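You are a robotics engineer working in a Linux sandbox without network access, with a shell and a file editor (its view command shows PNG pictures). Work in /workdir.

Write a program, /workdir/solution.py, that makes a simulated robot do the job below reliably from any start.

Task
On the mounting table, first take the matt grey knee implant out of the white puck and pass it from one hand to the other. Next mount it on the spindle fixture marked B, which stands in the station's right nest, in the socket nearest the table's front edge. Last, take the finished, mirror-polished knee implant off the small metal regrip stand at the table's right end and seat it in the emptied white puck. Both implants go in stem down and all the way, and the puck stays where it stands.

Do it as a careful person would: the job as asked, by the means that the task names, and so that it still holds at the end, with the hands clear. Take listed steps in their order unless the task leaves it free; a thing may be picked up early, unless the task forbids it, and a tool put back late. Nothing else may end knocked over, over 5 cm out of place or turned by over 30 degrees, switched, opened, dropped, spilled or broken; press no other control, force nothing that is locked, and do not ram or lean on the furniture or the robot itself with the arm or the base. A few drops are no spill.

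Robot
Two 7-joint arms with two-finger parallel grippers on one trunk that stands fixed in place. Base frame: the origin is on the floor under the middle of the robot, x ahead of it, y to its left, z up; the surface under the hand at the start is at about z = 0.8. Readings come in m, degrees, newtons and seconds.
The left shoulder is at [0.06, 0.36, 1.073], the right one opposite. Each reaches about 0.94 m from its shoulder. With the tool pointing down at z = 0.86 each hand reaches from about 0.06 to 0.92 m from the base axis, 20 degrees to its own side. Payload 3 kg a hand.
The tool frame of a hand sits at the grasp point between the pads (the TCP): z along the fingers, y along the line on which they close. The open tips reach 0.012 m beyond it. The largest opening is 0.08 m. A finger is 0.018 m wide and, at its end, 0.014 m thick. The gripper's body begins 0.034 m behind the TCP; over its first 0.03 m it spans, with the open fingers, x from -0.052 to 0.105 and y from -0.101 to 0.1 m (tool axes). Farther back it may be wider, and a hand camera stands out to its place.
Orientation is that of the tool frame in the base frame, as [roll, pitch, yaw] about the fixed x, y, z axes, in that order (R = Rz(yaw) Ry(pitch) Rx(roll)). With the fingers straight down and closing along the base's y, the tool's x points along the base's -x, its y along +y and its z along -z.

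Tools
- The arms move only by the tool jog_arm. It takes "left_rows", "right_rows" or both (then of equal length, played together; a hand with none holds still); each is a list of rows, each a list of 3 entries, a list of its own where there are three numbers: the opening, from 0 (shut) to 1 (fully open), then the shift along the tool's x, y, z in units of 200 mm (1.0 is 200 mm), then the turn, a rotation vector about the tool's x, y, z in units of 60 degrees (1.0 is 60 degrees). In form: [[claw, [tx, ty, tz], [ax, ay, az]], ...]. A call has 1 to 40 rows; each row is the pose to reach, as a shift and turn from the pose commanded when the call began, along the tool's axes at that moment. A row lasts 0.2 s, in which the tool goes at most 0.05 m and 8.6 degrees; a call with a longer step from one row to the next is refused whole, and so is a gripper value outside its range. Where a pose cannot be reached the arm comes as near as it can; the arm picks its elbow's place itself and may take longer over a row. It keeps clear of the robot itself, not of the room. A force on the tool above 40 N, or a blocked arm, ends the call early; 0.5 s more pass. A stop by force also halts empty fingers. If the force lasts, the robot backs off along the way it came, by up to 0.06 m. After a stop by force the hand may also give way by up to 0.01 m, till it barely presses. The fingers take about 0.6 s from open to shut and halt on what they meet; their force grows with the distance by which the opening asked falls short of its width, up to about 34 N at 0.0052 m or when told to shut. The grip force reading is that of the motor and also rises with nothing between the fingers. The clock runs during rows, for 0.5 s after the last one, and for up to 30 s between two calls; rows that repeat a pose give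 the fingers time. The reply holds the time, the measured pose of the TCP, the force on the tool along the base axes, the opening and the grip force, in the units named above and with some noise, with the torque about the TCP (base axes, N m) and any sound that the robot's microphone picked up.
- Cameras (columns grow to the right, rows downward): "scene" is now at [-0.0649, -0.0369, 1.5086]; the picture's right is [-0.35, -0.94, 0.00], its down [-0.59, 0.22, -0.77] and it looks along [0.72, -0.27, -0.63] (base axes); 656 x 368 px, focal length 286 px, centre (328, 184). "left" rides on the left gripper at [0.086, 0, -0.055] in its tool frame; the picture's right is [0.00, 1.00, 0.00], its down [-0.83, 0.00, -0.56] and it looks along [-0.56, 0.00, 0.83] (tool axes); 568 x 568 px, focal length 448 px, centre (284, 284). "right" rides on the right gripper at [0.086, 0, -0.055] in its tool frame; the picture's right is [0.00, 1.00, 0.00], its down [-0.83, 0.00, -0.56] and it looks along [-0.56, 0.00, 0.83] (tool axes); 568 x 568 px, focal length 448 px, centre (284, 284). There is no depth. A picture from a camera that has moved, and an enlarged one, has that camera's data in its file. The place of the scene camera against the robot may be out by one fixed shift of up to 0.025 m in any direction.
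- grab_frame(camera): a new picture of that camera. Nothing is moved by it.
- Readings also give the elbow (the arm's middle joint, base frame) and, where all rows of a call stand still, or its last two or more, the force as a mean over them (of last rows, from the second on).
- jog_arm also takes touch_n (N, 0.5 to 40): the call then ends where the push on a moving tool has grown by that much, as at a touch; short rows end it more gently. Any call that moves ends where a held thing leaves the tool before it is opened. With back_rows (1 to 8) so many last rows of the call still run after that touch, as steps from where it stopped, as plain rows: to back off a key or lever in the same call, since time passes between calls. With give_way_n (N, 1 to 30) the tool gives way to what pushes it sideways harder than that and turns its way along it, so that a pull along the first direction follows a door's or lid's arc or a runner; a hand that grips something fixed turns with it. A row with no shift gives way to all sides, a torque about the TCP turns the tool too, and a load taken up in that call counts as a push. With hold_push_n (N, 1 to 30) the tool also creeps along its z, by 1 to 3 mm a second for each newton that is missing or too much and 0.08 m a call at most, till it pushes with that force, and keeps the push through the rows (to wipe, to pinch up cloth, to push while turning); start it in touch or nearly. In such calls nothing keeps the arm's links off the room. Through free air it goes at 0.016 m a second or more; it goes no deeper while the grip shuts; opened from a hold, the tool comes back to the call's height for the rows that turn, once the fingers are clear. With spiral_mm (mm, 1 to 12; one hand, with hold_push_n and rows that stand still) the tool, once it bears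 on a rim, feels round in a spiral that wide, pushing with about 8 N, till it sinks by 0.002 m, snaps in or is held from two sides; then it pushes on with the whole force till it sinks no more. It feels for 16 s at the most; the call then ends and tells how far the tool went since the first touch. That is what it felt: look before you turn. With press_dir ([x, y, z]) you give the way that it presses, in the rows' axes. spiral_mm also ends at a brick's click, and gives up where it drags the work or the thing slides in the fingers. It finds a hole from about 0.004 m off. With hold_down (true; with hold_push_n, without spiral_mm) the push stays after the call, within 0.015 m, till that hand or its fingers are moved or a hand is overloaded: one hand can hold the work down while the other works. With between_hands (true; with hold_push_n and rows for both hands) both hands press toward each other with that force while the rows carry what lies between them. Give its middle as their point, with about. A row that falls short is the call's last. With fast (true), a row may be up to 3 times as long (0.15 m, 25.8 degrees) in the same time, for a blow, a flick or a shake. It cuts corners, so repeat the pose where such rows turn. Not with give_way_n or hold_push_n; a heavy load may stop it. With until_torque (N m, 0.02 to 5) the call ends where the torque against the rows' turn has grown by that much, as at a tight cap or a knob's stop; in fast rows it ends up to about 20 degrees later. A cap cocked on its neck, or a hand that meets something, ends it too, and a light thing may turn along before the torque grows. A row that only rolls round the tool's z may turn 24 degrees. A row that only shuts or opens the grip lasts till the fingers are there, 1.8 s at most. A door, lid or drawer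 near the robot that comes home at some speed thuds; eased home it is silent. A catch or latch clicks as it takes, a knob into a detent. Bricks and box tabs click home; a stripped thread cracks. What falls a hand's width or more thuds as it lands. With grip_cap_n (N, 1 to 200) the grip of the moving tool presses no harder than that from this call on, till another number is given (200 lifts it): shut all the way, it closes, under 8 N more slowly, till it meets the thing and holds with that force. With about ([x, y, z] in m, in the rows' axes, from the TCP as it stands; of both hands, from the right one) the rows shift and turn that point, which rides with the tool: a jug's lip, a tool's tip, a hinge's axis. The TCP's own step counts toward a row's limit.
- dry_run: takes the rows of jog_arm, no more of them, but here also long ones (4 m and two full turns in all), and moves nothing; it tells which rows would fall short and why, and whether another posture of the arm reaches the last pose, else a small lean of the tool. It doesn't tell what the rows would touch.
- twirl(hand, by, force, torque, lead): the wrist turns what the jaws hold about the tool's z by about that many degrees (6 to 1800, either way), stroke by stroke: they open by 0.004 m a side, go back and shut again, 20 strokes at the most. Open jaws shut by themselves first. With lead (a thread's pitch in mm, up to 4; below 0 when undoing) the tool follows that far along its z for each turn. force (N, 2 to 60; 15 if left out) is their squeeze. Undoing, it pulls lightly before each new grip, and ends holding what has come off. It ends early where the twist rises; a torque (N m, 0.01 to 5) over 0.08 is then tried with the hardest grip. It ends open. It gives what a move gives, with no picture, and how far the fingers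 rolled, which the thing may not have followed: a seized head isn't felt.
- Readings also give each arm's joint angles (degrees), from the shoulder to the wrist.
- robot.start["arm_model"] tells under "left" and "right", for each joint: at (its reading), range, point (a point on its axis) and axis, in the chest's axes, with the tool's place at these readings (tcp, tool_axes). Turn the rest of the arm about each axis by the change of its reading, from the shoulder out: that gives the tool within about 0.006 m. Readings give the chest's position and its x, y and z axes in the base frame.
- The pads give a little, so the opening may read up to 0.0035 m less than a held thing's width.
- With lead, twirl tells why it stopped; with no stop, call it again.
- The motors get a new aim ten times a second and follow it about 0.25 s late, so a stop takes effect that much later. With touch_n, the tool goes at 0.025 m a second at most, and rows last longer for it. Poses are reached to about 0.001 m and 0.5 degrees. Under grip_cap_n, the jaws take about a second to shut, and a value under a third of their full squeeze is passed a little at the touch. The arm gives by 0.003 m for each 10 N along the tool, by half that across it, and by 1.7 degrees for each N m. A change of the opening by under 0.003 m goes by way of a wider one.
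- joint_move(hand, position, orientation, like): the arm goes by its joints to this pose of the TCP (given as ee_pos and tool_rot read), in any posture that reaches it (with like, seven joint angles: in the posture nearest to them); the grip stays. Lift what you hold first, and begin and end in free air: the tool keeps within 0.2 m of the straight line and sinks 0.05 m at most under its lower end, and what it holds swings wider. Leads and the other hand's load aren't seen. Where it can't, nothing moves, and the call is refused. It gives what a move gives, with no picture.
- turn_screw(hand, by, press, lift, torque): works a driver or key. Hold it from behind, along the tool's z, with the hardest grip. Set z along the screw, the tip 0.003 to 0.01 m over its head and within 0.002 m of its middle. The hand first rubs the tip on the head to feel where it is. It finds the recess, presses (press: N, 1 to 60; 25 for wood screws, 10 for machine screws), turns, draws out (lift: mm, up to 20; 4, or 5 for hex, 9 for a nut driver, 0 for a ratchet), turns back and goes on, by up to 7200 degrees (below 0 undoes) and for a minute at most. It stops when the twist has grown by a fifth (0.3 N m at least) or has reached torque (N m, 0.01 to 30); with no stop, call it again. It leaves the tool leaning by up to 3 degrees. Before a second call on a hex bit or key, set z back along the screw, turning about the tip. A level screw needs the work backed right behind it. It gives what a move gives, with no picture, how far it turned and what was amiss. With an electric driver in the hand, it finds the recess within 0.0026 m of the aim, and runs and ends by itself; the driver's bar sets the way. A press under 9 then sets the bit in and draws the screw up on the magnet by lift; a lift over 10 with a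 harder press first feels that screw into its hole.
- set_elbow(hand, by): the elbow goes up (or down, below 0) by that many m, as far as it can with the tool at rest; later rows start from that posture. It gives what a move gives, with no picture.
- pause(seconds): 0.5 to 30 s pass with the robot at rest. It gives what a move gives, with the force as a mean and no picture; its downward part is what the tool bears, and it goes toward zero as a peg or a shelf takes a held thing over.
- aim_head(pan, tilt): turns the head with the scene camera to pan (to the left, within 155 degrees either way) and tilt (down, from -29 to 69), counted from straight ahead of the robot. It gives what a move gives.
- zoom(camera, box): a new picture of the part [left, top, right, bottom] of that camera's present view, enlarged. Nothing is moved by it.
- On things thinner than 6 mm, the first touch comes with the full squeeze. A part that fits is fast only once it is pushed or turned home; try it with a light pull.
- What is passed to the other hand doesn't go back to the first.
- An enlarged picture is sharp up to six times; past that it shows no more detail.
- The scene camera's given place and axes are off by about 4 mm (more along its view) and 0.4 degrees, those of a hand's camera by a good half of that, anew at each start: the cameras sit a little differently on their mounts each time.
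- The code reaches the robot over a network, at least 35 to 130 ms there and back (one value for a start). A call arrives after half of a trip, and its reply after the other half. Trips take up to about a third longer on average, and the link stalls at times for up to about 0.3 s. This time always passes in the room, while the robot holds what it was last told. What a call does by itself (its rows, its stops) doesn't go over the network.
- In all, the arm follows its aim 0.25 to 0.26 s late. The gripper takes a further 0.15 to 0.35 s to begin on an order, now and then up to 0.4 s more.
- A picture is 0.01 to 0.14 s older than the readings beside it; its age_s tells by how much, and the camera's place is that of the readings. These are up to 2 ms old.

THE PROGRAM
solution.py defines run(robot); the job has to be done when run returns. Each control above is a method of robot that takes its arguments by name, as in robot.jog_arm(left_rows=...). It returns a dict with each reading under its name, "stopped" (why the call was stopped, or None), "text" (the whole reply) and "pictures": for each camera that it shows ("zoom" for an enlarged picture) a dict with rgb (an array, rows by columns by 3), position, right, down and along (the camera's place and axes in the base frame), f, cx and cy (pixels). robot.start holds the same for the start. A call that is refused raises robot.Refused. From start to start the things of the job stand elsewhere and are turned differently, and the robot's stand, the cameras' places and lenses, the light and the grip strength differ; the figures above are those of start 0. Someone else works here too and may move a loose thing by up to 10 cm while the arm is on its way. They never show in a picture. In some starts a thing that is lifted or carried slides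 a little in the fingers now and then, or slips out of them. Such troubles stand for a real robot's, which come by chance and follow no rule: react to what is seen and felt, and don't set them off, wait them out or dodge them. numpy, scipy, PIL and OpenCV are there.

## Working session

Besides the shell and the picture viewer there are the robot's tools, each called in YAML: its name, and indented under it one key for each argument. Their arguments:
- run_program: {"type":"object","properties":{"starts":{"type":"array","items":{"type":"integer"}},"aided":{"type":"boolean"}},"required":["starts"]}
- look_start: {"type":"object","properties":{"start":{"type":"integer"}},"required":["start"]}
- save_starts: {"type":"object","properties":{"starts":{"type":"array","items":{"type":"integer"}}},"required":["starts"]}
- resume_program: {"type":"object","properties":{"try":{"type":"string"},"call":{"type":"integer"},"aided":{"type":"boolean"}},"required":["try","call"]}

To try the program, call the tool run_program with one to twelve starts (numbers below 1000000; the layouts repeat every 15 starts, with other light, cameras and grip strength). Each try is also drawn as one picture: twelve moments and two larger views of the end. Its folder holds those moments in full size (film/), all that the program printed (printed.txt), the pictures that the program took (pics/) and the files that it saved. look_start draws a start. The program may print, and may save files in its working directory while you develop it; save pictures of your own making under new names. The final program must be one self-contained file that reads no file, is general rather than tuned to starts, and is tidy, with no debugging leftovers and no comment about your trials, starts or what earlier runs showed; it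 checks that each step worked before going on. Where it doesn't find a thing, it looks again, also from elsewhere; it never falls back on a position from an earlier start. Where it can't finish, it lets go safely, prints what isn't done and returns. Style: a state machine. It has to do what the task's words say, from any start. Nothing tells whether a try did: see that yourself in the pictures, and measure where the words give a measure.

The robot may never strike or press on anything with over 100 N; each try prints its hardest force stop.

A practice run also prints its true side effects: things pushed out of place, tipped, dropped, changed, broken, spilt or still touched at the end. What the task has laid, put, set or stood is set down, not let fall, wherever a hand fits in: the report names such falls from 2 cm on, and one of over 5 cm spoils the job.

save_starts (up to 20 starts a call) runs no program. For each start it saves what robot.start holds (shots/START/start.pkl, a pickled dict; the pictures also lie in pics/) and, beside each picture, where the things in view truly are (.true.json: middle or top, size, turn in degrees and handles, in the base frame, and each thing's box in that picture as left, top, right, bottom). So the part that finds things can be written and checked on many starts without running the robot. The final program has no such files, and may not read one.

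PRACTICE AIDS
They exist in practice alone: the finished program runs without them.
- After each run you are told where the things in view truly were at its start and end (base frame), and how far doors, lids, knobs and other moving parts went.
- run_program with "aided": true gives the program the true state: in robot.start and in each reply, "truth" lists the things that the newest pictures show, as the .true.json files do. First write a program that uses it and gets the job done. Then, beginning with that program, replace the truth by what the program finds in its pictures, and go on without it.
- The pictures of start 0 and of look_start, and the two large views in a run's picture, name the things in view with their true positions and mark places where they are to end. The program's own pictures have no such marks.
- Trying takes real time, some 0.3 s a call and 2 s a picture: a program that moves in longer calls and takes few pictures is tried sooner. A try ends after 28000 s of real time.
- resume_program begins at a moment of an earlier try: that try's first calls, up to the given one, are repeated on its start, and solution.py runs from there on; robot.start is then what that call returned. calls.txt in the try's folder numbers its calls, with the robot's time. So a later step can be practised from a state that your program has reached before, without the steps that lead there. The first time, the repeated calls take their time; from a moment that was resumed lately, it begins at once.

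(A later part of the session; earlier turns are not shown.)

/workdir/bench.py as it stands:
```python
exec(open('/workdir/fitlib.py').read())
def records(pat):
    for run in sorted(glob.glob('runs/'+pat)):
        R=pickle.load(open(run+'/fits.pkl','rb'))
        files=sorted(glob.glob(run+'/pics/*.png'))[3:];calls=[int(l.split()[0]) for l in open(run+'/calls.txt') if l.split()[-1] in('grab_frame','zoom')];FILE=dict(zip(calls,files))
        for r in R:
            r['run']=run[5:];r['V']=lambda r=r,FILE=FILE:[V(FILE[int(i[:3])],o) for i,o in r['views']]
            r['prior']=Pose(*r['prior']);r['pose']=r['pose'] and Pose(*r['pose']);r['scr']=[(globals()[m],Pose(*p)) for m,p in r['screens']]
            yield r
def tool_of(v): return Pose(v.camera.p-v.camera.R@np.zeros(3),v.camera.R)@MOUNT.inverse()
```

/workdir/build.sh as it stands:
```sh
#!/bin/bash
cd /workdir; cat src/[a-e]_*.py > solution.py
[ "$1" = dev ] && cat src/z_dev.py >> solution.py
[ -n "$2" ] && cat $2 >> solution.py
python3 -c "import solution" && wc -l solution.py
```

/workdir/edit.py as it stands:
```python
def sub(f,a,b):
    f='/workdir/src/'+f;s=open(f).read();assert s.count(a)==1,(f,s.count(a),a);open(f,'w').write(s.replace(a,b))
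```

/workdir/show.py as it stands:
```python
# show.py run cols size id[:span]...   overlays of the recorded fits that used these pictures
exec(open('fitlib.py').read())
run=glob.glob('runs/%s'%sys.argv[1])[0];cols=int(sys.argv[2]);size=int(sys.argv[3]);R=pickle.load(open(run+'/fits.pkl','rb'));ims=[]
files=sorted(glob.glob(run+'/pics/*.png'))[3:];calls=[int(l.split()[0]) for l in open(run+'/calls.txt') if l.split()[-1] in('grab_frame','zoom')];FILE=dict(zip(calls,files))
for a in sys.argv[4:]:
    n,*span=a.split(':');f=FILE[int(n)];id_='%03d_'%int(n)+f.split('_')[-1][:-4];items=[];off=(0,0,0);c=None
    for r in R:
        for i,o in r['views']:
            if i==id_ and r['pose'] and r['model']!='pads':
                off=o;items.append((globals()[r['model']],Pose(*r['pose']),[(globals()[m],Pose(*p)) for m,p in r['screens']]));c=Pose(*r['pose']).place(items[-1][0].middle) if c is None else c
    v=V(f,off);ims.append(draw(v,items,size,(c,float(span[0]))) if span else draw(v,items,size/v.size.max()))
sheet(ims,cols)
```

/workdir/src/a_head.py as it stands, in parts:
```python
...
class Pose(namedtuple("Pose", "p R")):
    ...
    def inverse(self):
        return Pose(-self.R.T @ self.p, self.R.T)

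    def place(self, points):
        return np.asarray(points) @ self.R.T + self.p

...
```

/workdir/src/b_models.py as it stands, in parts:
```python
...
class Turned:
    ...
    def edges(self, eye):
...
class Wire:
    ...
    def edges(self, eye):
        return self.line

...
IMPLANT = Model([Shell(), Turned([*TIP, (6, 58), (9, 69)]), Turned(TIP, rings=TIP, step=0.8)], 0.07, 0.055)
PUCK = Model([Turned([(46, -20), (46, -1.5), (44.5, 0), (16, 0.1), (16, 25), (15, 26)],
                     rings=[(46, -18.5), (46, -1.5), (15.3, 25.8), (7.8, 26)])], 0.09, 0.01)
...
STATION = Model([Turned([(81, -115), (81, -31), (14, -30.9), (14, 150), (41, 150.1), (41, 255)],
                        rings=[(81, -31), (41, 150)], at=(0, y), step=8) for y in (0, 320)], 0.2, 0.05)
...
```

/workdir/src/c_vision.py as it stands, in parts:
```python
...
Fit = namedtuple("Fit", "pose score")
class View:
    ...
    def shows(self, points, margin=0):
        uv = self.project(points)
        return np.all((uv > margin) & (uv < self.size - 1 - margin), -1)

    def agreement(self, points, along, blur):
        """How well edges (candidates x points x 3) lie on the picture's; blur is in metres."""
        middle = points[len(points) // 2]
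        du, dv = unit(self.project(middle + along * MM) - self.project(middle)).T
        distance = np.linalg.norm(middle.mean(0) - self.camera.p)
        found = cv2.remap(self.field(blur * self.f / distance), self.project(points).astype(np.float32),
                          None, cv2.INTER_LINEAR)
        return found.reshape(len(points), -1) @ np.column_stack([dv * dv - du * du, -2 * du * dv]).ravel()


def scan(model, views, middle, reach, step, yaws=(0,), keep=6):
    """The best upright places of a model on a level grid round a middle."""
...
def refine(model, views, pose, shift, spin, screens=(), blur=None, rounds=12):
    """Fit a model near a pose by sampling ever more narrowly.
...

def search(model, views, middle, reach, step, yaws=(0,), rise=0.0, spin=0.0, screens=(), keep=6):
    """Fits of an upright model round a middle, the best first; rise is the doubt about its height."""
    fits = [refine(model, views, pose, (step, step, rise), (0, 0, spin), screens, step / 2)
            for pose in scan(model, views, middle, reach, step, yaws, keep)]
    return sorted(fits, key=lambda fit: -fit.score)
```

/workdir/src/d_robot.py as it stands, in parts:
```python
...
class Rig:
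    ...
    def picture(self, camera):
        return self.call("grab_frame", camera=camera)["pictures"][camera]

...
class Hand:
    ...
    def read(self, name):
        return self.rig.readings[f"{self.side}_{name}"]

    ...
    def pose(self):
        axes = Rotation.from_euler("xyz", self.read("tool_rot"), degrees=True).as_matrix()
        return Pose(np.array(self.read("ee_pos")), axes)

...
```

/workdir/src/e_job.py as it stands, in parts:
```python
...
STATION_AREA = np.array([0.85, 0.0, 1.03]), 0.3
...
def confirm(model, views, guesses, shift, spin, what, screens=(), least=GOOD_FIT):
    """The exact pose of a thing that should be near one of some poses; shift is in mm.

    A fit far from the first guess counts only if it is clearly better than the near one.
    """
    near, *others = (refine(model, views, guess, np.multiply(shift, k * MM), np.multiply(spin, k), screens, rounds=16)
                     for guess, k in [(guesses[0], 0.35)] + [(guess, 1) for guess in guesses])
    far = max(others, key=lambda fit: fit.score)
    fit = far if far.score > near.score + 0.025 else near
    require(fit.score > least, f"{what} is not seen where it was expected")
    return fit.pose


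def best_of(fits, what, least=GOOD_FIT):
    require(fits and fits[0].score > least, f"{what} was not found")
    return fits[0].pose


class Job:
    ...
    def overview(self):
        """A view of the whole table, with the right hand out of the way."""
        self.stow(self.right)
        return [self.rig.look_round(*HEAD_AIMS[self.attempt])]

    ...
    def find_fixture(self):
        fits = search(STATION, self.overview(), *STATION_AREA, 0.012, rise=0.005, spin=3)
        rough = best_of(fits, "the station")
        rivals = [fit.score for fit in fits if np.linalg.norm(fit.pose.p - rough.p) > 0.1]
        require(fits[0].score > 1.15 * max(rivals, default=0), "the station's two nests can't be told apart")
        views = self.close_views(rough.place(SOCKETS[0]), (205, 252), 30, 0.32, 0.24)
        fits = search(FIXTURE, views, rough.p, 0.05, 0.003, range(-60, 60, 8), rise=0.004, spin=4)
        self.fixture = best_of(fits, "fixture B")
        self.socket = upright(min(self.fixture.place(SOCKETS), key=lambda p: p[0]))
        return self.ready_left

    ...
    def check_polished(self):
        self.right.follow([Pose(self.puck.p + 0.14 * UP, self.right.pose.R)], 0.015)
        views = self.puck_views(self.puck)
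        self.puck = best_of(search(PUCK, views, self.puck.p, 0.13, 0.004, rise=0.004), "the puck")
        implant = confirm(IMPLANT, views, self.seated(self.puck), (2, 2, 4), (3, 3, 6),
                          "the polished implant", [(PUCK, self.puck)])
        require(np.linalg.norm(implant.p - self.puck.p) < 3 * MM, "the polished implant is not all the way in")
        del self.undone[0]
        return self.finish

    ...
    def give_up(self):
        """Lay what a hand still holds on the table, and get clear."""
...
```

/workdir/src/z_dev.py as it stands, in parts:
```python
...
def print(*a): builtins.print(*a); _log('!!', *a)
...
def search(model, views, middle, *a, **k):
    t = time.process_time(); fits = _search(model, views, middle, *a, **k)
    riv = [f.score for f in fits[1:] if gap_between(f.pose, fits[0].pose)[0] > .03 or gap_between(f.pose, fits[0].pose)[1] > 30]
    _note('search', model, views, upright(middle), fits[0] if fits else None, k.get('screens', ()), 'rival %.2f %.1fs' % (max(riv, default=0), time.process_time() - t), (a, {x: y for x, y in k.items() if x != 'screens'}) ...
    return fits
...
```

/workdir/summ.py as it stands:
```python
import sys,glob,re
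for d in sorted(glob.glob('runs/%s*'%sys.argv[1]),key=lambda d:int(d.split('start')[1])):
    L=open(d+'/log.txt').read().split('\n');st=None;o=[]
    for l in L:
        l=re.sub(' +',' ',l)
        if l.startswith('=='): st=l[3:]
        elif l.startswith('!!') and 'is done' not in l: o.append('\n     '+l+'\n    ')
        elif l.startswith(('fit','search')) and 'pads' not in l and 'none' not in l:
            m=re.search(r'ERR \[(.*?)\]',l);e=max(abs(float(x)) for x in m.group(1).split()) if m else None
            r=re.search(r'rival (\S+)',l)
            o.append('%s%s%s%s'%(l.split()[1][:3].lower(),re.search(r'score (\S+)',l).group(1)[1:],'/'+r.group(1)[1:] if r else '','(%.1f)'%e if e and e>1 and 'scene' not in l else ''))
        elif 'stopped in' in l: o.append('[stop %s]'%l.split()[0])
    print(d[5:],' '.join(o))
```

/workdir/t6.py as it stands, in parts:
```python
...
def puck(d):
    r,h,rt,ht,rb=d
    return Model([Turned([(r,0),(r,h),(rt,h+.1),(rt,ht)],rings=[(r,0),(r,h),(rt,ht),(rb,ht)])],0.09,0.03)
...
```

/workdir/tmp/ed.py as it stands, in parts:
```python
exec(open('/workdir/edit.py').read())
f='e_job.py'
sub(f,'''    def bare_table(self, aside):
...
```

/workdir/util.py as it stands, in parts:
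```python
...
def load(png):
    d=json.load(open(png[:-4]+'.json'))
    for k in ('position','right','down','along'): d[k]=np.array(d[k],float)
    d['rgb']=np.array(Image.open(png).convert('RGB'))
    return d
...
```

```bash
cd /workdir && python3 - <<'EOF'
exec(open('/workdir/edit.py').read())
sub('e_job.py','''        self.puck = best_of(search(PUCK, views, self.puck.p, 0.13, 0.004, rise=0.004), "the puck")
''','''        fits = search(PUCK, views, self.puck.p, 0.13, 0.004, rise=0.004, screens=[(IMPLANT, self.implant)])
        self.puck = best_of(fits, "the puck")
''')
EOF
cat > tmp/st.py <<'EOF'
exec(open('/workdir/bench.py').read())
np.set_printoptions(precision=0,suppress=True)
for r in records('029*'):
    if r['model']=='STATION':
        v=r['V']()
        fits=search(STATION,v,np.array([0.85,0,1.03]),0.3,0.012,rise=0.005,spin=3)
        print(r['run'],' '.join('%.2f%s'%(f.score,(f.pose.p-fits[0].pose.p)*1000) for f in fits[:4]))
EOF
python3 tmp/st.py
cat > tmp/body.py <<'EOF'
left.opening=0.08;right.opening=0.0
right.load=right.pose.inverse()@job.implant
job.give_up()
EOF
python3 resume.py 029_start102 86 tmp/body.py && ./build.sh dev tmp/extra.py
```

```text
029_start100 0.49[0. 0. 0.] 0.49[ 3.  0. -1.] 0.49[-3. -0.  1.] 0.30[ -28. -320.    4.]
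029_start101 0.45[0. 0. 0.] 0.45[ 4.  1. -1.] 0.45[ 8.  1. -3.] 0.36[  0. 320.  -2.]
029_start102 0.49[0. 0. 0.] 0.49[-4. -0.  1.] 0.30[ -11. -320.    2.] 0.15[  72. -223.   -9.]
029_start103 0.48[0. 0. 0.] 0.47[-7. -1.  2.] 0.47[-14.  -1.   4.] 0.37[-14. 317.   5.]
029_start104 0.49[0. 0. 0.] 0.49[ 3.  0. -1.] 0.48[ 6.  0. -3.] 0.41[  2. 321.  -1.]
029_start105 0.45[0. 0. 0.] 0.45[-5. -0.  2.] 0.45[-12.  -1.   4.] 0.42[-28.  -1.   7.]
029_start106 0.48[0. 0. 0.] 0.48[ 3.  0. -1.] 0.48[ 6.  1. -2.] 0.16[-134.   -1.   -6.]
029_start107 0.48[0. 0. 0.] 0.48[-4. -0.  1.] 0.48[ 3.  0. -1.] 0.38[-11. 317.   3.]
029_start108 0.47[0. 0. 0.] 0.47[-3. -0.  1.] 0.46[ 5.  0. -2.] 0.35[ 10. 324.  -5.]
029_start109 0.46[0. 0. 0.] 0.46[ 3.  0. -1.] 0.46[-4. -0.  1.] 0.34[ -5. 321.  -1.]
029_start110 0.45[0. 0. 0.] 0.45[-4. -0.  1.] 0.36[  5. 321.  -0.] 0.35[ -2. 318.   3.]
029_start111 0.45[0. 0. 0.] 0.45[ 6.  1. -2.] 0.27[ -21. -321.    2.] 0.26[  -7. -319.   -6.]
1143 solution.py
```

resume_program:
  try: "029_start102"
  call: 86
  aided: true

```text
start 102: the program ran to its end; ended at 210 s after 8 calls; force stops 0; side effects: none; picture: runs/036_start102/film.png
truly, at the start (base frame, m): matt knee implant middle [0.422, -0.3, 0.859], turned -90.0 degrees; fixture B socket 1 top [0.745, -0.01, 1.03], turned -110.0 degrees; polished knee implant middle [0.595, -0.65, 1.029], turned -30.0 degrees; white puck socket top [0.422, -0.3, 0.82], turned -90.0 degrees; spindle fixture middle [0.8, -0.01, 1.19], turned -90.0 degrees
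truly, at the end (base frame, m): matt knee implant middle [0.746, -0.01, 1.069], turned -109.0 degrees; fixture B socket 1 top [0.745, -0.01, 1.03], turned -110.0 degrees; polished knee implant middle [0.478, -0.047, 0.837], turned 177.0 degrees; white puck socket top [0.422, -0.3, 0.82], turned -90.0 degrees; catch tray middle [0.587, -0.02, 0.807], turned -90.0 degrees; right turning nest middle [0.8, -0.01, 0.959], turned to 0.0 degrees (shut 0.0, open 360.0); spindle fixture middle [0.8, -0.01, 1.19], turned -90.0 degrees; left turning nest middle [0.8, 0.31, 0.959], turned to 0.0 degrees (shut 0.0, open 360.0); spindle fixture middle [0.8, 0.31, 1.19], turned -90.0 degrees; middle table drawer middle [0.52, 0.257, 0.665], slid to 0.0 (shut 0.0, open 0.38)
truly, parts that move: right turning nest turns from 0 (shut) to 360 (open) degrees: -0 at the start, -0 to -0 on the way, 0 at the end; left turning nest turns from 0 (shut) to 360 (open) degrees: 0 at the start, 0 to 0 on the way, 0 at the end; middle table drawer slides from 0 (shut) to 380 (open) mm: 0 at the start, 0 to 0 on the way, 0 at the end; right table drawer slides from 0 (shut) to 380 (open) mm: 0 at the start, 0 to 0 on the way, 0 at the end; main switch turns from 0 (shut) to 90 (open) degrees: 90 at the start, 90 to 90 on the way, 90 at the end; air shut-off valve turns from 0 (shut) to 90 (open) degrees: 90 at the start, 90 to 90 on the way, 90 at the end; air pressure knob turns from 0 (shut) to 1080 (open) degrees: 1080 at the start, 1080 to 1080 on the way, 1080 at the end
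```

```bash
cd /workdir && cut -c1-200 runs/036_start102/log.txt | sed 's/  */ /g'
```

```text
== give_up
 1 t187 jog left 5 [0.446, 0.0977, 1.0599] g79.9 F [0.5, 0.5, -0.2] q [157, 48, -111, 154, -140, 24, -170] 
 2 t189 jog left 4 [0.4954, 0.0922, 1.0565] g79.9 F [0.5, 0.5, 1.1] q [146, 40, -106, 148, -144, 30, -171] 
== lay_down_right
 3 t196 jog right 34 [0.474, -0.1396, 0.8996] g46.1 F [0.8, -0.6, -3.5] q [33, 4, -5, 143, 1, 33, -63] 
 4 t203 jog right 29 [0.4746, -0.0861, 0.8346] g34.8 F [-0.1, 0.2, -3.0] q [39, 17, -5, 138, 3, 26, -59] 
 5 t204 jog right 1 [0.475, -0.0851, 0.8347] g79.9 F [1.4, -0.8, 2.3] q [39, 17, -5, 138, 3, 26, -59] 
 6 t210 jog right 26 [0.4186, -0.4496, 1.2998] g79.9 F [0.4, 0.2, -0.6] q [9, -33, -15, 115, -8, 96, -5] 
```

```bash
cd /workdir && cat > tmp/st.py <<'EOF'
exec(open('/workdir/bench.py').read())
np.set_printoptions(precision=0,suppress=True)
for pat in('027*','029*'):
  for r in records(pat):
    if r['model']=='STATION':
        v=r['V']()
        fits=search(STATION,v,np.array([0.85,0,1.03]),0.3,0.012,rise=0.005,spin=3)
        sh=lambda f:v[0].shows(f.pose.place(STATION.edges(f.pose,v[0].camera.p)[0])).mean()
        print(r['run'],' '.join('%.2fx%.2f=%.2f(%d)'%(f.score,sh(f),f.score*sh(f),(f.pose.p-fits[0].pose.p)[1]*1000) for f in fits if f is fits[0] or np.linalg.norm(f.pose.p-fits[0].pose.p)>.1))
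EOF
python3 tmp/st.py
```

```text
027_start1 0.47x1.00=0.47(0) 0.34x0.99=0.34(322) 0.33x0.99=0.33(318) 0.15x1.00=0.15(182)
027_start2 0.46x1.00=0.46(0) 0.39x0.75=0.29(320) 0.15x1.00=0.15(1) 0.14x1.00=0.14(170)
027_start3 0.47x1.00=0.47(0) 0.35x0.99=0.35(324) 0.34x0.99=0.34(318) 0.16x1.00=0.16(167)
027_start4 0.47x1.00=0.47(0) 0.34x0.95=0.32(320) 0.17x1.00=0.17(164)
027_start5 0.49x1.00=0.49(0) 0.39x1.00=0.39(319) 0.38x1.00=0.38(321) 0.14x1.00=0.14(-28)
027_start6 0.49x1.00=0.49(0) 0.31x1.00=0.31(-320) 0.31x1.00=0.31(-320) 0.14x1.00=0.14(215) 0.13x1.00=0.13(-207)
029_start100 0.49x1.00=0.49(0) 0.30x1.00=0.30(-320) 0.30x1.00=0.30(-319) 0.18x1.00=0.18(172)
029_start101 0.45x1.00=0.45(0) 0.36x1.00=0.36(320) 0.21x1.00=0.21(-5) 0.16x1.00=0.16(180)
029_start102 0.49x1.00=0.49(0) 0.30x1.00=0.30(-320) 0.15x1.00=0.15(-223) 0.14x1.00=0.14(213) 0.10x1.00=0.10(-212)
029_start103 0.48x1.00=0.48(0) 0.37x1.00=0.37(316) 0.16x1.00=0.16(160)
029_start104 0.49x1.00=0.49(0) 0.41x0.80=0.33(321) 0.41x0.80=0.32(324) 0.16x1.00=0.16(175)
029_start105 0.45x1.00=0.45(0) 0.35x1.00=0.35(319) 0.34x1.00=0.34(316)
029_start106 0.48x1.00=0.48(0) 0.16x1.00=0.16(0) 0.14x0.99=0.14(182) 0.12x1.00=0.12(-153)
029_start107 0.48x1.00=0.48(0) 0.38x0.99=0.37(316) 0.17x1.00=0.17(-6) 0.15x1.00=0.15(171)
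029_start108 0.47x1.00=0.47(0) 0.35x1.00=0.35(323) 0.34x1.00=0.34(319) 0.19x1.00=0.19(166)
029_start109 0.46x1.00=0.46(0) 0.34x0.92=0.31(320) 0.15x1.00=0.15(166) 0.12x1.00=0.12(-153)
029_start110 0.45x1.00=0.45(0) 0.36x0.98=0.35(320) 0.35x0.98=0.34(318) 0.17x1.00=0.17(164) 0.16x0.98=0.15(273)
029_start111 0.45x1.00=0.45(0) 0.27x1.00=0.27(-320) 0.26x1.00=0.26(-318) 0.14x1.00=0.14(-198) 0.14x1.00=0.14(13)
```

```bash
cd /workdir && cat > tmp/ed.py <<'EOF'
exec(open('/workdir/edit.py').read())
sub('e_job.py','''        fits = search(STATION, self.overview(), *STATION_AREA, 0.012, rise=0.005, spin=3)
        rough''','''        views = self.overview()
        fits = search(STATION, views, *STATION_AREA, 0.012, rise=0.005, spin=3)
        # A fit that is one nest off must not gain from having its empty half outside the picture.
        fits = ranked(Fit(fit.pose, fit.score * views[0].share_of(STATION, fit.pose)) for fit in fits)
        rough''')
sub('c_vision.py','''    def agreement(self''','''    def share_of(self, model, pose):
        """How much of a model's outline lies within the picture."""
        return self.shows(pose.place(model.edges(pose, self.camera.p)[0])).mean()

    def agreement(self''')
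sub('c_vision.py','''    fits = [refine(model, views, pose, (step, step, rise), (0, 0, spin), screens, step / 2)
            for pose in scan(model, views, middle, reach, step, yaws, keep)]
    return sorted(fits, key=lambda fit: -fit.score)
''','''    return ranked(refine(model, views, pose, (step, step, rise), (0, 0, spin), screens, step / 2)
                  for pose in scan(model, views, middle, reach, step, yaws, keep))
''')
sub('c_vision.py','''def search(model''','''def ranked(fits):
    return sorted(fits, key=lambda fit: -fit.score)


def search(model''')
sub('e_job.py','''    far = max(others, key=lambda fit: fit.score)
''','''    far = ranked(others)[0]
''')
EOF
python3 tmp/ed.py; ./build.sh dev
```

```text
1141 solution.py
```

run_program:
  starts: [112,113,114,215,316,417,518,619,720,821,922,1023]
  aided: false

```text
start 112: the program ran to its end; ended at 253 s after 110 calls; force stops 0; side effects: none; picture: runs/037_start112/film.png
truly, at the start (base frame, m): matt knee implant middle [0.536, -0.25, 0.859], turned -90.0 degrees; fixture B socket 1 top [0.845, 0.04, 1.03], turned -110.0 degrees; polished knee implant middle [0.695, -0.6, 1.029], turned -30.0 degrees; white puck socket top [0.536, -0.25, 0.82], turned -90.0 degrees; spindle fixture middle [0.9, 0.04, 1.19], turned -90.0 degrees
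truly, at the end (base frame, m): matt knee implant middle [0.846, 0.04, 1.069], turned -93.0 degrees; fixture B socket 1 top [0.845, 0.04, 1.03], turned -110.0 degrees; polished knee implant middle [0.537, -0.25, 0.859], turned 30.0 degrees; white puck socket top [0.536, -0.25, 0.82], turned -90.0 degrees; catch tray middle [0.701, 0.03, 0.807], turned -90.0 degrees; right turning nest middle [0.9, 0.04, 0.959], turned to 0.0 degrees (shut 0.0, open 360.0); spindle fixture middle [0.9, 0.04, 1.19], turned -90.0 degrees; catch tray middle [0.701, 0.35, 0.807], turned -90.0 degrees; left turning nest middle [0.9, 0.36, 0.959], turned to 0.0 degrees (shut 0.0, open 360.0); spindle fixture middle [0.9, 0.36, 1.19], turned -90.0 degrees; middle table drawer middle [0.62, 0.307, 0.665], slid to 0.0 (shut 0.0, open 0.38); carrier puck middle [0.536, -0.25, 0.823], turned -90.0 degrees
truly, parts that move: right turning nest turns from 0 (shut) to 360 (open) degrees: -0 at the start, -0 to -0 on the way, 0 at the end; left turning nest turns from 0 (shut) to 360 (open) degrees: 0 at the start, 0 to 0 on the way, 0 at the end; middle table drawer slides from 0 (shut) to 380 (open) mm: 0 at the start, 0 to 0 on the way, 0 at the end; right table drawer slides from 0 (shut) to 380 (open) mm: 0 at the start, 0 to 0 on the way, 0 at the end
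The job is done.

start 113: the program ran to its end; ended at 219 s after 95 calls; force stops 0; side effects: none; picture: runs/037_start113/film.png
truly, at the start (base frame, m): matt knee implant middle [0.428, -0.35, 0.859], turned -90.0 degrees; fixture B socket 1 top [0.745, -0.06, 1.03], turned -110.0 degrees; polished knee implant middle [0.595, -0.7, 1.029], turned -30.0 degrees; white puck socket top [0.428, -0.35, 0.82], turned -90.0 degrees; spindle fixture middle [0.8, -0.06, 1.19], turned -90.0 degrees
truly, at the end (base frame, m): matt knee implant middle [0.745, -0.059, 1.069], turned -112.0 degrees; fixture B socket 1 top [0.745, -0.06, 1.03], turned -110.0 degrees; polished knee implant middle [0.428, -0.351, 0.859], turned 30.0 degrees; white puck socket top [0.428, -0.35, 0.82], turned -90.0 degrees; catch tray middle [0.593, -0.07, 0.807], turned -90.0 degrees; right turning nest middle [0.8, -0.06, 0.959], turned to 0.0 degrees (shut 0.0, open 360.0); spindle fixture middle [0.8, -0.06, 1.19], turned -90.0 degrees; left turning nest middle [0.8, 0.26, 0.959], turned to 0.0 degrees (shut 0.0, open 360.0); spindle fixture middle [0.8, 0.26, 1.19], turned -90.0 degrees; middle table drawer middle [0.52, 0.207, 0.665], slid to 0.0 (shut 0.0, open 0.38)
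truly, parts that move: right turning nest turns from 0 (shut) to 360 (open) degrees: -0 at the start, -0 to -0 on the way, 0 at the end; left turning nest turns from 0 (shut) to 360 (open) degrees: 0 at the start, 0 to 0 on the way, 0 at the end; middle table drawer slides from 0 (shut) to 380 (open) mm: 0 at the start, 0 to 0 on the way, 0 at the end; right table drawer slides from 0 (shut) to 380 (open) mm: 0 at the start, 0 to 0 on the way, 0 at the end
The job is done.

start 114: the program ran to its end; ended at 271 s after 119 calls; force stops 0; side effects: none; picture: runs/037_start114/film.png
truly, at the start (base frame, m): matt knee implant middle [0.411, -0.3, 0.859], turned -90.0 degrees; fixture B socket 1 top [0.745, -0.01, 1.03], turned -110.0 degrees; polished knee implant middle [0.578, -0.666, 1.029], turned 133.0 degrees; white puck socket top [0.411, -0.3, 0.82], turned -90.0 degrees; spindle fixture middle [0.8, -0.01, 1.19], turned -90.0 degrees
truly, at the end (base frame, m): matt knee implant middle [0.746, -0.01, 1.069], turned -99.0 degrees; fixture B socket 1 top [0.745, -0.01, 1.03], turned -110.0 degrees; polished knee implant middle [0.411, -0.299, 0.859], turned 30.0 degrees; white puck socket top [0.411, -0.298, 0.82], turned -90.0 degrees; catch tray middle [0.576, -0.02, 0.807], turned -90.0 degrees; right turning nest middle [0.8, -0.01, 0.959], turned to -0.0 degrees (shut 0.0, open 360.0); spindle fixture middle [0.8, -0.01, 1.19], turned -90.0 degrees; left turning nest middle [0.8, 0.31, 0.959], turned to 0.0 degrees (shut 0.0, open 360.0); spindle fixture middle [0.8, 0.31, 1.19], turned -90.0 degrees; middle table drawer middle [0.52, 0.257, 0.665], slid to 0.0 (shut 0.0, open 0.38)
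truly, parts that move: right turning nest turns from 0 (shut) to 360 (open) degrees: -0 at the start, -0 to -0 on the way, -0 at the end; left turning nest turns from 0 (shut) to 360 (open) degrees: 0 at the start, 0 to 0 on the way, 0 at the end; middle table drawer slides from 0 (shut) to 380 (open) mm: 0 at the start, 0 to 0 on the way, 0 at the end; right table drawer slides from 0 (shut) to 380 (open) mm: 0 at the start, 0 to 0 on the way, 0 at the end
The job is done.

start 215: the program ran to its end; ended at 228 s after 105 calls; force stops 0; side effects: none; picture: runs/037_start215/film.png
truly, at the start (base frame, m): matt knee implant middle [0.505, -0.3, 0.859], turned -90.0 degrees; fixture B socket 1 top [0.845, -0.01, 1.03], turned -110.0 degrees; polished knee implant middle [0.695, -0.65, 1.029], turned -30.0 degrees; white puck socket top [0.505, -0.3, 0.82], turned -90.0 degrees; spindle fixture middle [0.9, -0.01, 1.19], turned -90.0 degrees
truly, at the end (base frame, m): matt knee implant middle [0.846, -0.01, 1.069], turned -100.0 degrees; fixture B socket 1 top [0.845, -0.01, 1.03], turned -110.0 degrees; polished knee implant middle [0.505, -0.301, 0.859], turned 30.0 degrees; white puck socket top [0.505, -0.3, 0.82], turned -90.0 degrees; catch tray middle [0.67, -0.02, 0.807], turned -90.0 degrees; right turning nest middle [0.9, -0.01, 0.959], turned to 0.0 degrees (shut 0.0, open 360.0); spindle fixture middle [0.9, -0.01, 1.19], turned -90.0 degrees; left turning nest middle [0.9, 0.31, 0.959], turned to 0.0 degrees (shut 0.0, open 360.0); spindle fixture middle [0.9, 0.31, 1.19], turned -90.0 degrees; middle table drawer middle [0.62, 0.257, 0.665], slid to 0.0 (shut 0.0, open 0.38)
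truly, parts that move: right turning nest turns from 0 (shut) to 360 (open) degrees: -0 at the start, -0 to -0 on the way, 0 at the end; left turning nest turns from 0 (shut) to 360 (open) degrees: 0 at the start, 0 to 0 on the way, 0 at the end; middle table drawer slides from 0 (shut) to 380 (open) mm: 0 at the start, 0 to 0 on the way, 0 at the end; right table drawer slides from 0 (shut) to 380 (open) mm: 0 at the start, 0 to 0 on the way, 0 at the end
The job is done.

start 316: the program ran to its end; ended at 248 s after 112 calls; force stops 0; side effects: none; picture: runs/037_start316/film.png
truly, at the start (base frame, m): matt knee implant middle [0.465, -0.3, 0.859], turned -90.0 degrees; fixture B socket 1 top [0.795, -0.01, 1.03], turned -110.0 degrees; polished knee implant middle [0.645, -0.65, 1.029], turned -30.0 degrees; white puck socket top [0.465, -0.3, 0.82], turned -90.0 degrees
truly, at the end (base frame, m): matt knee implant middle [0.796, -0.01, 1.069], turned -99.0 degrees; fixture B socket 1 top [0.795, -0.01, 1.03], turned -110.0 degrees; polished knee implant middle [0.464, -0.3, 0.859], turned 30.0 degrees; white puck socket top [0.465, -0.3, 0.82], turned -90.0 degrees; catch tray middle [0.63, -0.02, 0.807], turned -90.0 degrees; right turning nest middle [0.85, -0.01, 0.959], turned to -0.0 degrees (shut 0.0, open 360.0); spindle fixture middle [0.85, -0.01, 1.19], turned -90.0 degrees; left turning nest middle [0.85, 0.31, 0.959], turned to 0.0 degrees (shut 0.0, open 360.0); spindle fixture middle [0.85, 0.31, 1.19], turned -90.0 degrees; middle table drawer middle [0.57, 0.257, 0.665], slid to 0.0 (shut 0.0, open 0.38)
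truly, parts that move: right turning nest turns from 0 (shut) to 360 (open) degrees: -0 at the start, -0 to -0 on the way, -0 at the end; left turning nest turns from 0 (shut) to 360 (open) degrees: 0 at the start, 0 to 0 on the way, 0 at the end; middle table drawer slides from 0 (shut) to 380 (open) mm: 0 at the start, 0 to 0 on the way, 0 at the end; right table drawer slides from 0 (shut) to 380 (open) mm: 0 at the start, 0 to 0 on the way, 0 at the end
The job is done.

start 417: the program ran to its end; ended at 241 s after 110 calls; force stops 0; side effects: none; picture: runs/037_start417/film.png
truly, at the start (base frame, m): matt knee implant middle [0.422, -0.3, 0.859], turned -90.0 degrees; fixture B socket 1 top [0.745, -0.01, 1.03], turned -110.0 degrees; polished knee implant middle [0.595, -0.65, 1.029], turned -30.0 degrees; white puck socket top [0.422, -0.3, 0.82], turned -90.0 degrees; spindle fixture middle [0.8, -0.01, 1.19], turned -90.0 degrees
truly, at the end (base frame, m): matt knee implant middle [0.746, -0.01, 1.069], turned -99.0 degrees; fixture B socket 1 top [0.745, -0.01, 1.03], turned -110.0 degrees; polished knee implant middle [0.422, -0.301, 0.859], turned 30.0 degrees; white puck socket top [0.422, -0.3, 0.82], turned -90.0 degrees; catch tray middle [0.587, -0.02, 0.807], turned -90.0 degrees; right turning nest middle [0.8, -0.01, 0.959], turned to 0.0 degrees (shut 0.0, open 360.0); spindle fixture middle [0.8, -0.01, 1.19], turned -90.0 degrees; left turning nest middle [0.8, 0.31, 0.959], turned to 0.0 degrees (shut 0.0, open 360.0); spindle fixture middle [0.8, 0.31, 1.19], turned -90.0 degrees; middle table drawer middle [0.52, 0.257, 0.665], slid to 0.0 (shut 0.0, open 0.38)
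truly, parts that move: right turning nest turns from 0 (shut) to 360 (open) degrees: -0 at the start, -0 to -0 on the way, 0 at the end; left turning nest turns from 0 (shut) to 360 (open) degrees: 0 at the start, 0 to 0 on the way, 0 at the end; middle table drawer slides from 0 (shut) to 380 (open) mm: 0 at the start, 0 to 0 on the way, 0 at the end; right table drawer slides from 0 (shut) to 380 (open) mm: 0 at the start, 0 to 0 on the way, 0 at the end
The job is done.

start 518: the program ran to its end; ended at 279 s after 125 calls; force stops 0; side effects: none; picture: runs/037_start518/film.png
truly, at the start (base frame, m): matt knee implant middle [0.428, -0.35, 0.859], turned -90.0 degrees; fixture B socket 1 top [0.745, -0.06, 1.03], turned -110.0 degrees; polished knee implant middle [0.595, -0.7, 1.029], turned -30.0 degrees; white puck socket top [0.428, -0.35, 0.82], turned -90.0 degrees; spindle fixture middle [0.8, -0.06, 1.19], turned -90.0 degrees
truly, at the end (base frame, m): matt knee implant middle [0.746, -0.06, 1.069], turned -105.0 degrees; fixture B socket 1 top [0.745, -0.06, 1.03], turned -110.0 degrees; polished knee implant middle [0.429, -0.351, 0.859], turned 30.0 degrees; white puck socket top [0.428, -0.35, 0.82], turned -90.0 degrees; catch tray middle [0.593, -0.07, 0.807], turned -90.0 degrees; right turning nest middle [0.8, -0.06, 0.959], turned to -0.0 degrees (shut 0.0, open 360.0); spindle fixture middle [0.8, -0.06, 1.19], turned -90.0 degrees; left turning nest middle [0.8, 0.26, 0.959], turned to 0.0 degrees (shut 0.0, open 360.0); spindle fixture middle [0.8, 0.26, 1.19], turned -90.0 degrees; middle table drawer middle [0.52, 0.207, 0.665], slid to 0.0 (shut 0.0, open 0.38)
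truly, parts that move: right turning nest turns from 0 (shut) to 360 (open) degrees: -0 at the start, -0 to -0 on the way, -0 at the end; left turning nest turns from 0 (shut) to 360 (open) degrees: 0 at the start, 0 to 0 on the way, 0 at the end; middle table drawer slides from 0 (shut) to 380 (open) mm: 0 at the start, 0 to 0 on the way, 0 at the end; right table drawer slides from 0 (shut) to 380 (open) mm: 0 at the start, 0 to 0 on the way, 0 at the end
The job is done.

start 619: the program ran to its end; ended at 234 s after 108 calls; force stops 0; side effects: none; picture: runs/037_start619/film.png
truly, at the start (base frame, m): matt knee implant middle [0.452, -0.3, 0.859], turned -90.0 degrees; fixture B socket 1 top [0.795, -0.01, 1.03], turned -110.0 degrees; polished knee implant middle [0.645, -0.65, 1.029], turned -30.0 degrees; white puck socket top [0.452, -0.3, 0.82], turned -90.0 degrees
truly, at the end (base frame, m): matt knee implant middle [0.796, -0.01, 1.069], turned -100.0 degrees; fixture B socket 1 top [0.795, -0.01, 1.03], turned -110.0 degrees; polished knee implant middle [0.453, -0.3, 0.859], turned 30.0 degrees; white puck socket top [0.453, -0.3, 0.82], turned -90.0 degrees; catch tray middle [0.617, -0.02, 0.807], turned -90.0 degrees; right turning nest middle [0.85, -0.01, 0.959], turned to 0.0 degrees (shut 0.0, open 360.0); spindle fixture middle [0.85, -0.01, 1.19], turned -90.0 degrees; left turning nest middle [0.85, 0.31, 0.959], turned to 0.0 degrees (shut 0.0, open 360.0); spindle fixture middle [0.85, 0.31, 1.19], turned -90.0 degrees; middle table drawer middle [0.57, 0.257, 0.665], slid to 0.0 (shut 0.0, open 0.38)
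truly, parts that move: right turning nest turns from 0 (shut) to 360 (open) degrees: -0 at the start, -0 to -0 on the way, 0 at the end; left turning nest turns from 0 (shut) to 360 (open) degrees: 0 at the start, 0 to 0 on the way, 0 at the end; middle table drawer slides from 0 (shut) to 380 (open) mm: 0 at the start, 0 to 0 on the way, 0 at the end; right table drawer slides from 0 (shut) to 380 (open) mm: 0 at the start, 0 to 0 on the way, 0 at the end
The job is done.

start 720: the program ran to its end; ended at 243 s after 109 calls; force stops 0; side effects: none; picture: runs/037_start720/film.png
truly, at the start (base frame, m): matt knee implant middle [0.53, -0.3, 0.859], turned -90.0 degrees; fixture B socket 1 top [0.845, -0.01, 1.03], turned -110.0 degrees; polished knee implant middle [0.695, -0.65, 1.029], turned -30.0 degrees; white puck socket top [0.53, -0.3, 0.82], turned -90.0 degrees; spindle fixture middle [0.9, -0.01, 1.19], turned -90.0 degrees
truly, at the end (base frame, m): matt knee implant middle [0.845, -0.01, 1.069], turned -99.0 degrees; fixture B socket 1 top [0.845, -0.01, 1.03], turned -110.0 degrees; polished knee implant middle [0.53, -0.3, 0.859], turned 30.0 degrees; white puck socket top [0.53, -0.3, 0.82], turned -90.0 degrees; catch tray middle [0.695, -0.02, 0.807], turned -90.0 degrees; right turning nest middle [0.9, -0.01, 0.959], turned to 0.0 degrees (shut 0.0, open 360.0); spindle fixture middle [0.9, -0.01, 1.19], turned -90.0 degrees; left turning nest middle [0.9, 0.31, 0.959], turned to 0.0 degrees (shut 0.0, open 360.0); spindle fixture middle [0.9, 0.31, 1.19], turned -90.0 degrees; middle table drawer middle [0.62, 0.257, 0.665], slid to 0.0 (shut 0.0, open 0.38)
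truly, parts that move: right turning nest turns from 0 (shut) to 360 (open) degrees: -0 at the start, -0 to -0 on the way, 0 at the end; left turning nest turns from 0 (shut) to 360 (open) degrees: 0 at the start, 0 to 0 on the way, 0 at the end; middle table drawer slides from 0 (shut) to 380 (open) mm: 0 at the start, 0 to 0 on the way, 0 at the end; right table drawer slides from 0 (shut) to 380 (open) mm: 0 at the start, 0 to 0 on the way, 0 at the end
The job is done.

start 821: the program ran to its end; ended at 259 s after 115 calls; force stops 0; side effects: none; picture: runs/037_start821/film.png
truly, at the start (base frame, m): matt knee implant middle [0.454, -0.3, 0.859], turned -90.0 degrees; fixture B socket 1 top [0.795, -0.01, 1.03], turned -110.0 degrees; polished knee implant middle [0.645, -0.65, 1.029], turned -30.0 degrees; white puck socket top [0.454, -0.3, 0.82], turned -90.0 degrees; spindle fixture middle [0.85, -0.01, 1.19], turned -90.0 degrees
truly, at the end (base frame, m): matt knee implant middle [0.796, -0.01, 1.069], turned -99.0 degrees; fixture B socket 1 top [0.795, -0.01, 1.03], turned -110.0 degrees; polished knee implant middle [0.455, -0.301, 0.859], turned 30.0 degrees; white puck socket top [0.454, -0.3, 0.82], turned -90.0 degrees; catch tray middle [0.619, -0.02, 0.807], turned -90.0 degrees; right turning nest middle [0.85, -0.01, 0.959], turned to -0.0 degrees (shut 0.0, open 360.0); spindle fixture middle [0.85, -0.01, 1.19], turned -90.0 degrees; left turning nest middle [0.85, 0.31, 0.959], turned to 0.0 degrees (shut 0.0, open 360.0); spindle fixture middle [0.85, 0.31, 1.19], turned -90.0 degrees; middle table drawer middle [0.57, 0.257, 0.665], slid to 0.0 (shut 0.0, open 0.38)
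truly, parts that move: right turning nest turns from 0 (shut) to 360 (open) degrees: -0 at the start, -0 to -0 on the way, -0 at the end; left turning nest turns from 0 (shut) to 360 (open) degrees: 0 at the start, 0 to 0 on the way, 0 at the end; middle table drawer slides from 0 (shut) to 380 (open) mm: 0 at the start, 0 to 0 on the way, 0 at the end; right table drawer slides from 0 (shut) to 380 (open) mm: 0 at the start, 0 to 0 on the way, 0 at the end
The job is done.

start 922: the program ran to its end; ended at 270 s after 119 calls; force stops 0; side effects: none; picture: runs/037_start922/film.png
truly, at the start (base frame, m): matt knee implant middle [0.536, -0.25, 0.859], turned -90.0 degrees; fixture B socket 1 top [0.845, 0.04, 1.03], turned -110.0 degrees; polished knee implant middle [0.695, -0.6, 1.029], turned -30.0 degrees; white puck socket top [0.536, -0.25, 0.82], turned -90.0 degrees; spindle fixture middle [0.9, 0.04, 1.19], turned -90.0 degrees
truly, at the end (base frame, m): matt knee implant middle [0.846, 0.04, 1.069], turned -93.0 degrees; fixture B socket 1 top [0.845, 0.04, 1.03], turned -110.0 degrees; polished knee implant middle [0.536, -0.25, 0.859], turned 30.0 degrees; white puck socket top [0.536, -0.25, 0.82], turned -90.0 degrees; catch tray middle [0.701, 0.03, 0.807], turned -90.0 degrees; right turning nest middle [0.9, 0.04, 0.959], turned to -0.0 degrees (shut 0.0, open 360.0); spindle fixture middle [0.9, 0.04, 1.19], turned -90.0 degrees; catch tray middle [0.701, 0.35, 0.807], turned -90.0 degrees; left turning nest middle [0.9, 0.36, 0.959], turned to 0.0 degrees (shut 0.0, open 360.0); spindle fixture middle [0.9, 0.36, 1.19], turned -90.0 degrees; middle table drawer middle [0.62, 0.307, 0.665], slid to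 0.0 (shut 0.0, open 0.38); carrier puck middle [0.536, -0.25, 0.823], turned -90.0 degrees
truly, parts that move: right turning nest turns from 0 (shut) to 360 (open) degrees: -0 at the start, -0 to -0 on the way, -0 at the end; left turning nest turns from 0 (shut) to 360 (open) degrees: 0 at the start, 0 to 0 on the way, 0 at the end; middle table drawer slides from 0 (shut) to 380 (open) mm: 0 at the start, 0 to 0 on the way, 0 at the end; right table drawer slides from 0 (shut) to 380 (open) mm: 0 at the start, 0 to 0 on the way, 0 at the end
The job is done.

start 1023: the program ran to its end; ended at 246 s after 110 calls; force stops 0; side effects: none; picture: runs/037_start1023/film.png
truly, at the start (base frame, m): matt knee implant middle [0.447, -0.3, 0.859], turned -90.0 degrees; fixture B socket 1 top [0.795, -0.01, 1.03], turned -110.0 degrees; polished knee implant middle [0.645, -0.65, 1.029], turned -30.0 degrees; white puck socket top [0.447, -0.3, 0.82], turned -90.0 degrees
truly, at the end (base frame, m): matt knee implant middle [0.796, -0.01, 1.069], turned -99.0 degrees; fixture B socket 1 top [0.795, -0.01, 1.03], turned -110.0 degrees; polished knee implant middle [0.448, -0.302, 0.859], turned 30.0 degrees; white puck socket top [0.447, -0.3, 0.82], turned -90.0 degrees; catch tray middle [0.612, -0.02, 0.807], turned -90.0 degrees; right turning nest middle [0.85, -0.01, 0.959], turned to -0.0 degrees (shut 0.0, open 360.0); spindle fixture middle [0.85, -0.01, 1.19], turned -90.0 degrees; left turning nest middle [0.85, 0.31, 0.959], turned to 0.0 degrees (shut 0.0, open 360.0); spindle fixture middle [0.85, 0.31, 1.19], turned -90.0 degrees; middle table drawer middle [0.57, 0.257, 0.665], slid to 0.0 (shut 0.0, open 0.38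)
truly, parts that move: right turning nest turns from 0 (shut) to 360 (open) degrees: -0 at the start, -0 to -0 on the way, -0 at the end; left turning nest turns from 0 (shut) to 360 (open) degrees: 0 at the start, 0 to 0 on the way, 0 at the end; middle table drawer slides from 0 (shut) to 380 (open) mm: 0 at the start, 0 to 0 on the way, 0 at the end; right table drawer slides from 0 (shut) to 380 (open) mm: 0 at the start, 0 to 0 on the way, 0 at the end
The job is done.
```

```bash
cd /workdir; python3 summ.py 037
```

```text
037_start112 sta.46/.29 fix.50/.29 ful.53/.39 puc.50/.16 imp.62/.46 imp.64 imp.65 imp.66 imp.61 imp.48 soc.34 imp.46 soc.40 [stop 51] imp.46 soc.38 imp.48 soc.40 imp.53 soc.41 [stop 65] imp.50 soc.42 sta.49/.18 sta.38/.00 imp.46/.30 imp.59 imp.56 imp.65 imp.61 puc.70/.15 imp.58 puc.61 [stop 98] imp.57 puc.63 [stop 102] imp.56 puc.67 puc.65/.15 imp.60
037_start113 sta.48/.36 fix.49/.24 ful.55/.41 puc.48/.11 imp.62/.45 imp.65 imp.56 imp.63 imp.64 imp.49 soc.39 imp.55 soc.42 imp.44 soc.46 imp.52 soc.44 sta.52/.20 sta.40/.16 imp.48/.31 imp.60 imp.53 imp.62 imp.62 puc.68/.15 imp.61 puc.58 [stop 83] imp.57 puc.57 [stop 87] imp.57 puc.61 puc.63/.13 imp.59
037_start114 sta.45/.35 fix.50/.25 ful.57/.40 puc.43/.11 imp.61/.45 imp.67 imp.58 imp.62 imp.64 imp.46 soc.39 imp.48 soc.40 [stop 51] imp.47 soc.40 [stop 55] imp.46 soc.42 [stop 59] imp.44 soc.42 [stop 63] imp.47 soc.40 imp.45 soc.45 imp.45 soc.46 [stop 77] imp.49 soc.46 sta.50/.17 sta.37/.17 imp.47/.39 imp.52 imp.53 imp.57 imp.61 puc.64/.17 imp.58 puc.63 [stop 111] imp.52 puc.63 puc.63/.13 imp.60
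037_start215 sta.47/.36 fix.51/.34 ful.49/.34 puc.47/.12 imp.58/.41 imp.66 imp.61 imp.65 imp.65 imp.50 soc.45 imp.52 soc.41 imp.48 soc.45 imp.46 soc.48 [stop 61] imp.53 soc.50 sta.46/.18 sta.39/.10 imp.51/.32 imp.63 imp.56 imp.67 imp.65 puc.64/.27 imp.58 puc.63 [stop 93] imp.59 puc.61 [stop 97] imp.58 puc.62 puc.63/.13 imp.61
037_start316 sta.46/.35 fix.46/.29 ful.53/.37 puc.47/.13 imp.59/.41 imp.65 imp.58 imp.60 imp.62 imp.49 soc.50 imp.50 soc.43 [stop 50] imp.51 soc.47 [stop 54] imp.51 soc.49 imp.56 soc.46 imp.42 soc.48 [stop 68] imp.45 soc.46 sta.51/.18 sta.38/.17 imp.47/.33 imp.59 imp.50 imp.62 imp.59 puc.61/.16 imp.56 puc.57 [stop 100] imp.54 puc.57 [stop 104] imp.53 puc.59 puc.61/.13 imp.61
037_start417 sta.50/.15 fix.47/.23 ful.55/.40 puc.49/.09 imp.60/.45 imp.64 imp.59 imp.62 imp.61 imp.40 soc.41 imp.46 soc.38 [stop 52] imp.46 soc.40 imp.47 soc.47 imp.37 soc.38 [stop 66] imp.39 soc.39 sta.51/.19 sta.37/.12 imp.49/.33 imp.61 imp.52 imp.62 imp.63 puc.67/.14 imp.58 puc.56 [stop 98] imp.57 puc.55 [stop 102] imp.57 puc.59 puc.64/.10 imp.57
037_start518 sta.46/.33 fix.44/.15 ful.56/.41 puc.46/.08 imp.62/.46 imp.64 imp.53 imp.59 imp.57 imp.45 soc.43 imp.46 soc.43 [stop 50] imp.46 soc.41 [stop 54] imp.49 soc.42 [stop 58] imp.48 soc.40 [stop 62] imp.48 soc.44 [stop 66] imp.48 soc.41 [stop 70] imp.48 soc.43 imp.48 soc.49 imp.44 soc.43 [stop 84] imp.49 soc.44 sta.53/.19 sta.36/.14 imp.48/.31 imp.59 imp.49 imp.61 imp.60 puc.63/.16 imp.56 puc.55 [stop 117] imp.55 puc.54 puc.56/.09 imp.57
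037_start619 sta.45/.35 fix.41/.16 ful.52/.38 puc.44/.12 imp.55/.42 imp.60 imp.51 imp.56 imp.60 imp.40 soc.45 imp.44 soc.42 [stop 52] imp.45 soc.36 imp.43 soc.36 imp.42 soc.41 [stop 66] imp.43 soc.40 sta.52/.18 sta.36/.00 imp.47/.29 imp.56 imp.51 imp.59 imp.58 puc.58/.23 imp.56 puc.53 [stop 100] imp.51 puc.56 puc.55/.17 imp.57
037_start720 sta.45/.35 fix.46/.17 ful.50/.36 puc.48/.14 imp.57/.39 imp.63 imp.60 imp.59 imp.62 imp.42 soc.42 imp.47 soc.40 [stop 51] imp.48 soc.38 imp.45 soc.49 imp.48 soc.44 [stop 65] imp.50 soc.46 sta.43/.17 sta.36/.11 imp.48/.32 imp.58 imp.55 imp.60 imp.59 puc.66/.17 imp.58 puc.61 [stop 97] imp.55 puc.57 [stop 101] imp.55 puc.57 puc.62/.14 imp.57
037_start821 sta.47/.38 fix.47/.29 ful.55/.41 puc.41/.11 imp.59/.43 imp.62 imp.56 imp.56 imp.60 imp.45 soc.44 imp.50 soc.44 [stop 51] imp.50 soc.47 [stop 55] imp.52 soc.50 [stop 59] imp.50 soc.47 imp.52 soc.42 imp.46 soc.45 [stop 73] imp.48 soc.44 sta.53/.20 sta.38/.00 imp.46/.29 imp.57 imp.53 imp.61 imp.61 puc.59/.25 imp.56 puc.56 [stop 107] imp.55 puc.61 puc.56/.15 imp.54
037_start922 sta.47/.29 fix.47/.29 ful.56/.41 puc.47/.17 imp.56/.41 imp.67 imp.61 imp.63 imp.63 imp.45 soc.41 imp.47 soc.40 [stop 50] imp.47 soc.39 [stop 54] imp.45 soc.37 [stop 58] imp.49 soc.38 imp.46 soc.40 imp.51 soc.43 [stop 72] imp.51 soc.42 sta.51/.20 sta.40/.18 imp.45/.29 imp.59 imp.53 imp.61 imp.62 puc.68/.17 imp.59 puc.61 [stop 104] imp.58 puc.57 [stop 107] imp.59 puc.58 [stop 111] imp.58 puc.59 puc.63/.15 imp.57
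037_start1023 sta.48/.36 fix.51/.25 ful.48/.31 puc.49/.12 imp.58/.39 imp.64 imp.59 imp.63 imp.66 imp.49 soc.42 imp.49 soc.42 [stop 51] imp.51 soc.45 [stop 55] imp.50 soc.43 imp.51 soc.47 imp.50 soc.51 [stop 69] imp.52 soc.50 sta.49/.20 sta.41/.19 imp.50/.33 imp.62 imp.54 imp.64 imp.66 puc.58/.21 imp.62 puc.54 [stop 102] imp.58 puc.58 puc.59/.13 imp.60
```

```bash
cd /workdir && python3 - <<'EOF'
import json,glob
for s in range(30):
    seen=set()
    for f in glob.glob('shots/%d/**/*.true.json'%s,recursive=True):
        d=json.load(open(f)); d=d if isinstance(d,list) else d.get('things',d)
        for t in d:
            if 'polished' in t['name']: seen.add((tuple(t['centre']),t['yaw'],t['tilt']))
    print(s,*seen,end=' | ')
EOF
python3 show.py 037_start114 3 420 $(grep -E "search IMPLANT \[.*,.*,.*\]" runs/037_start114/log.txt | grep -oE "[0-9]{3}_right" | cut -c1-3 | sed 's/$/:0.09/')
```

```text
0 ((0.695, -0.65, 1.029), -30.0, 0) | 1 ((0.645, -0.65, 1.029), -30.0, 0) | 2 ((0.645, -0.65, 1.029), -30.0, 0) | 3 ((0.645, -0.65, 1.029), -30.0, 0) | 4 ((0.645, -0.65, 1.029), -30.0, 0) | 5 ((0.695, -0.65, 1.029), -30.0, 0) | 6 ((0.595, -0.6, 1.029), -30.0, 0) | 7 ((0.695, -0.6, 1.029), -30.0, 0) | 8 ((0.595, -0.7, 1.029), -30.0, 0) | 9 ((0.578, -0.666, 1.029), 133.0, 0) | 10 ((0.645, -0.6, 1.029), -30.0, 0) | 11 ((0.645, -0.65, 1.029), -30.0, 0) | 12 ((0.595, -0.65, 1.029), -30.0, 0) | 13 ((0.695, -0.65, 1.029), -30.0, 0) | 14 ((0.595, -0.65, 1.029), -30.0, 0) | 15 ((0.695, -0.65, 1.029), -30.0, 0) | 16 ((0.645, -0.65, 1.029), -30.0, 0) | 17 ((0.645, -0.65, 1.029), -30.0, 0) | 18 ((0.645, -0.65, 1.029), -30.0, 0) | 19 ((0.645, -0.65, 1.029), -30.0, 0) | 20 ((0.695, -0.65, 1.029), -30.0, 0) | 21 ((0.595, -0.6, 1.029), -30.0, 0) | 22 ((0.695, -0.6, 1.029), -30.0, 0) | 23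 ((0.595, -0.7, 1.029), -30.0, 0) | 24 ((0.578, -0.666, 1.029), 133.0, 0) | 25 ((0.645, -0.6, 1.029), -30.0, 0) | 26 ((0.645, -0.65, 1.029), -30.0, 0) | 27 ((0.595, -0.65, 1.029), -30.0, 0) | 28 ((0.695, -0.65, 1.029), -30.0, 0) | 29 ((0.595, -0.65, 1.029), -30.0, 0) | 
```

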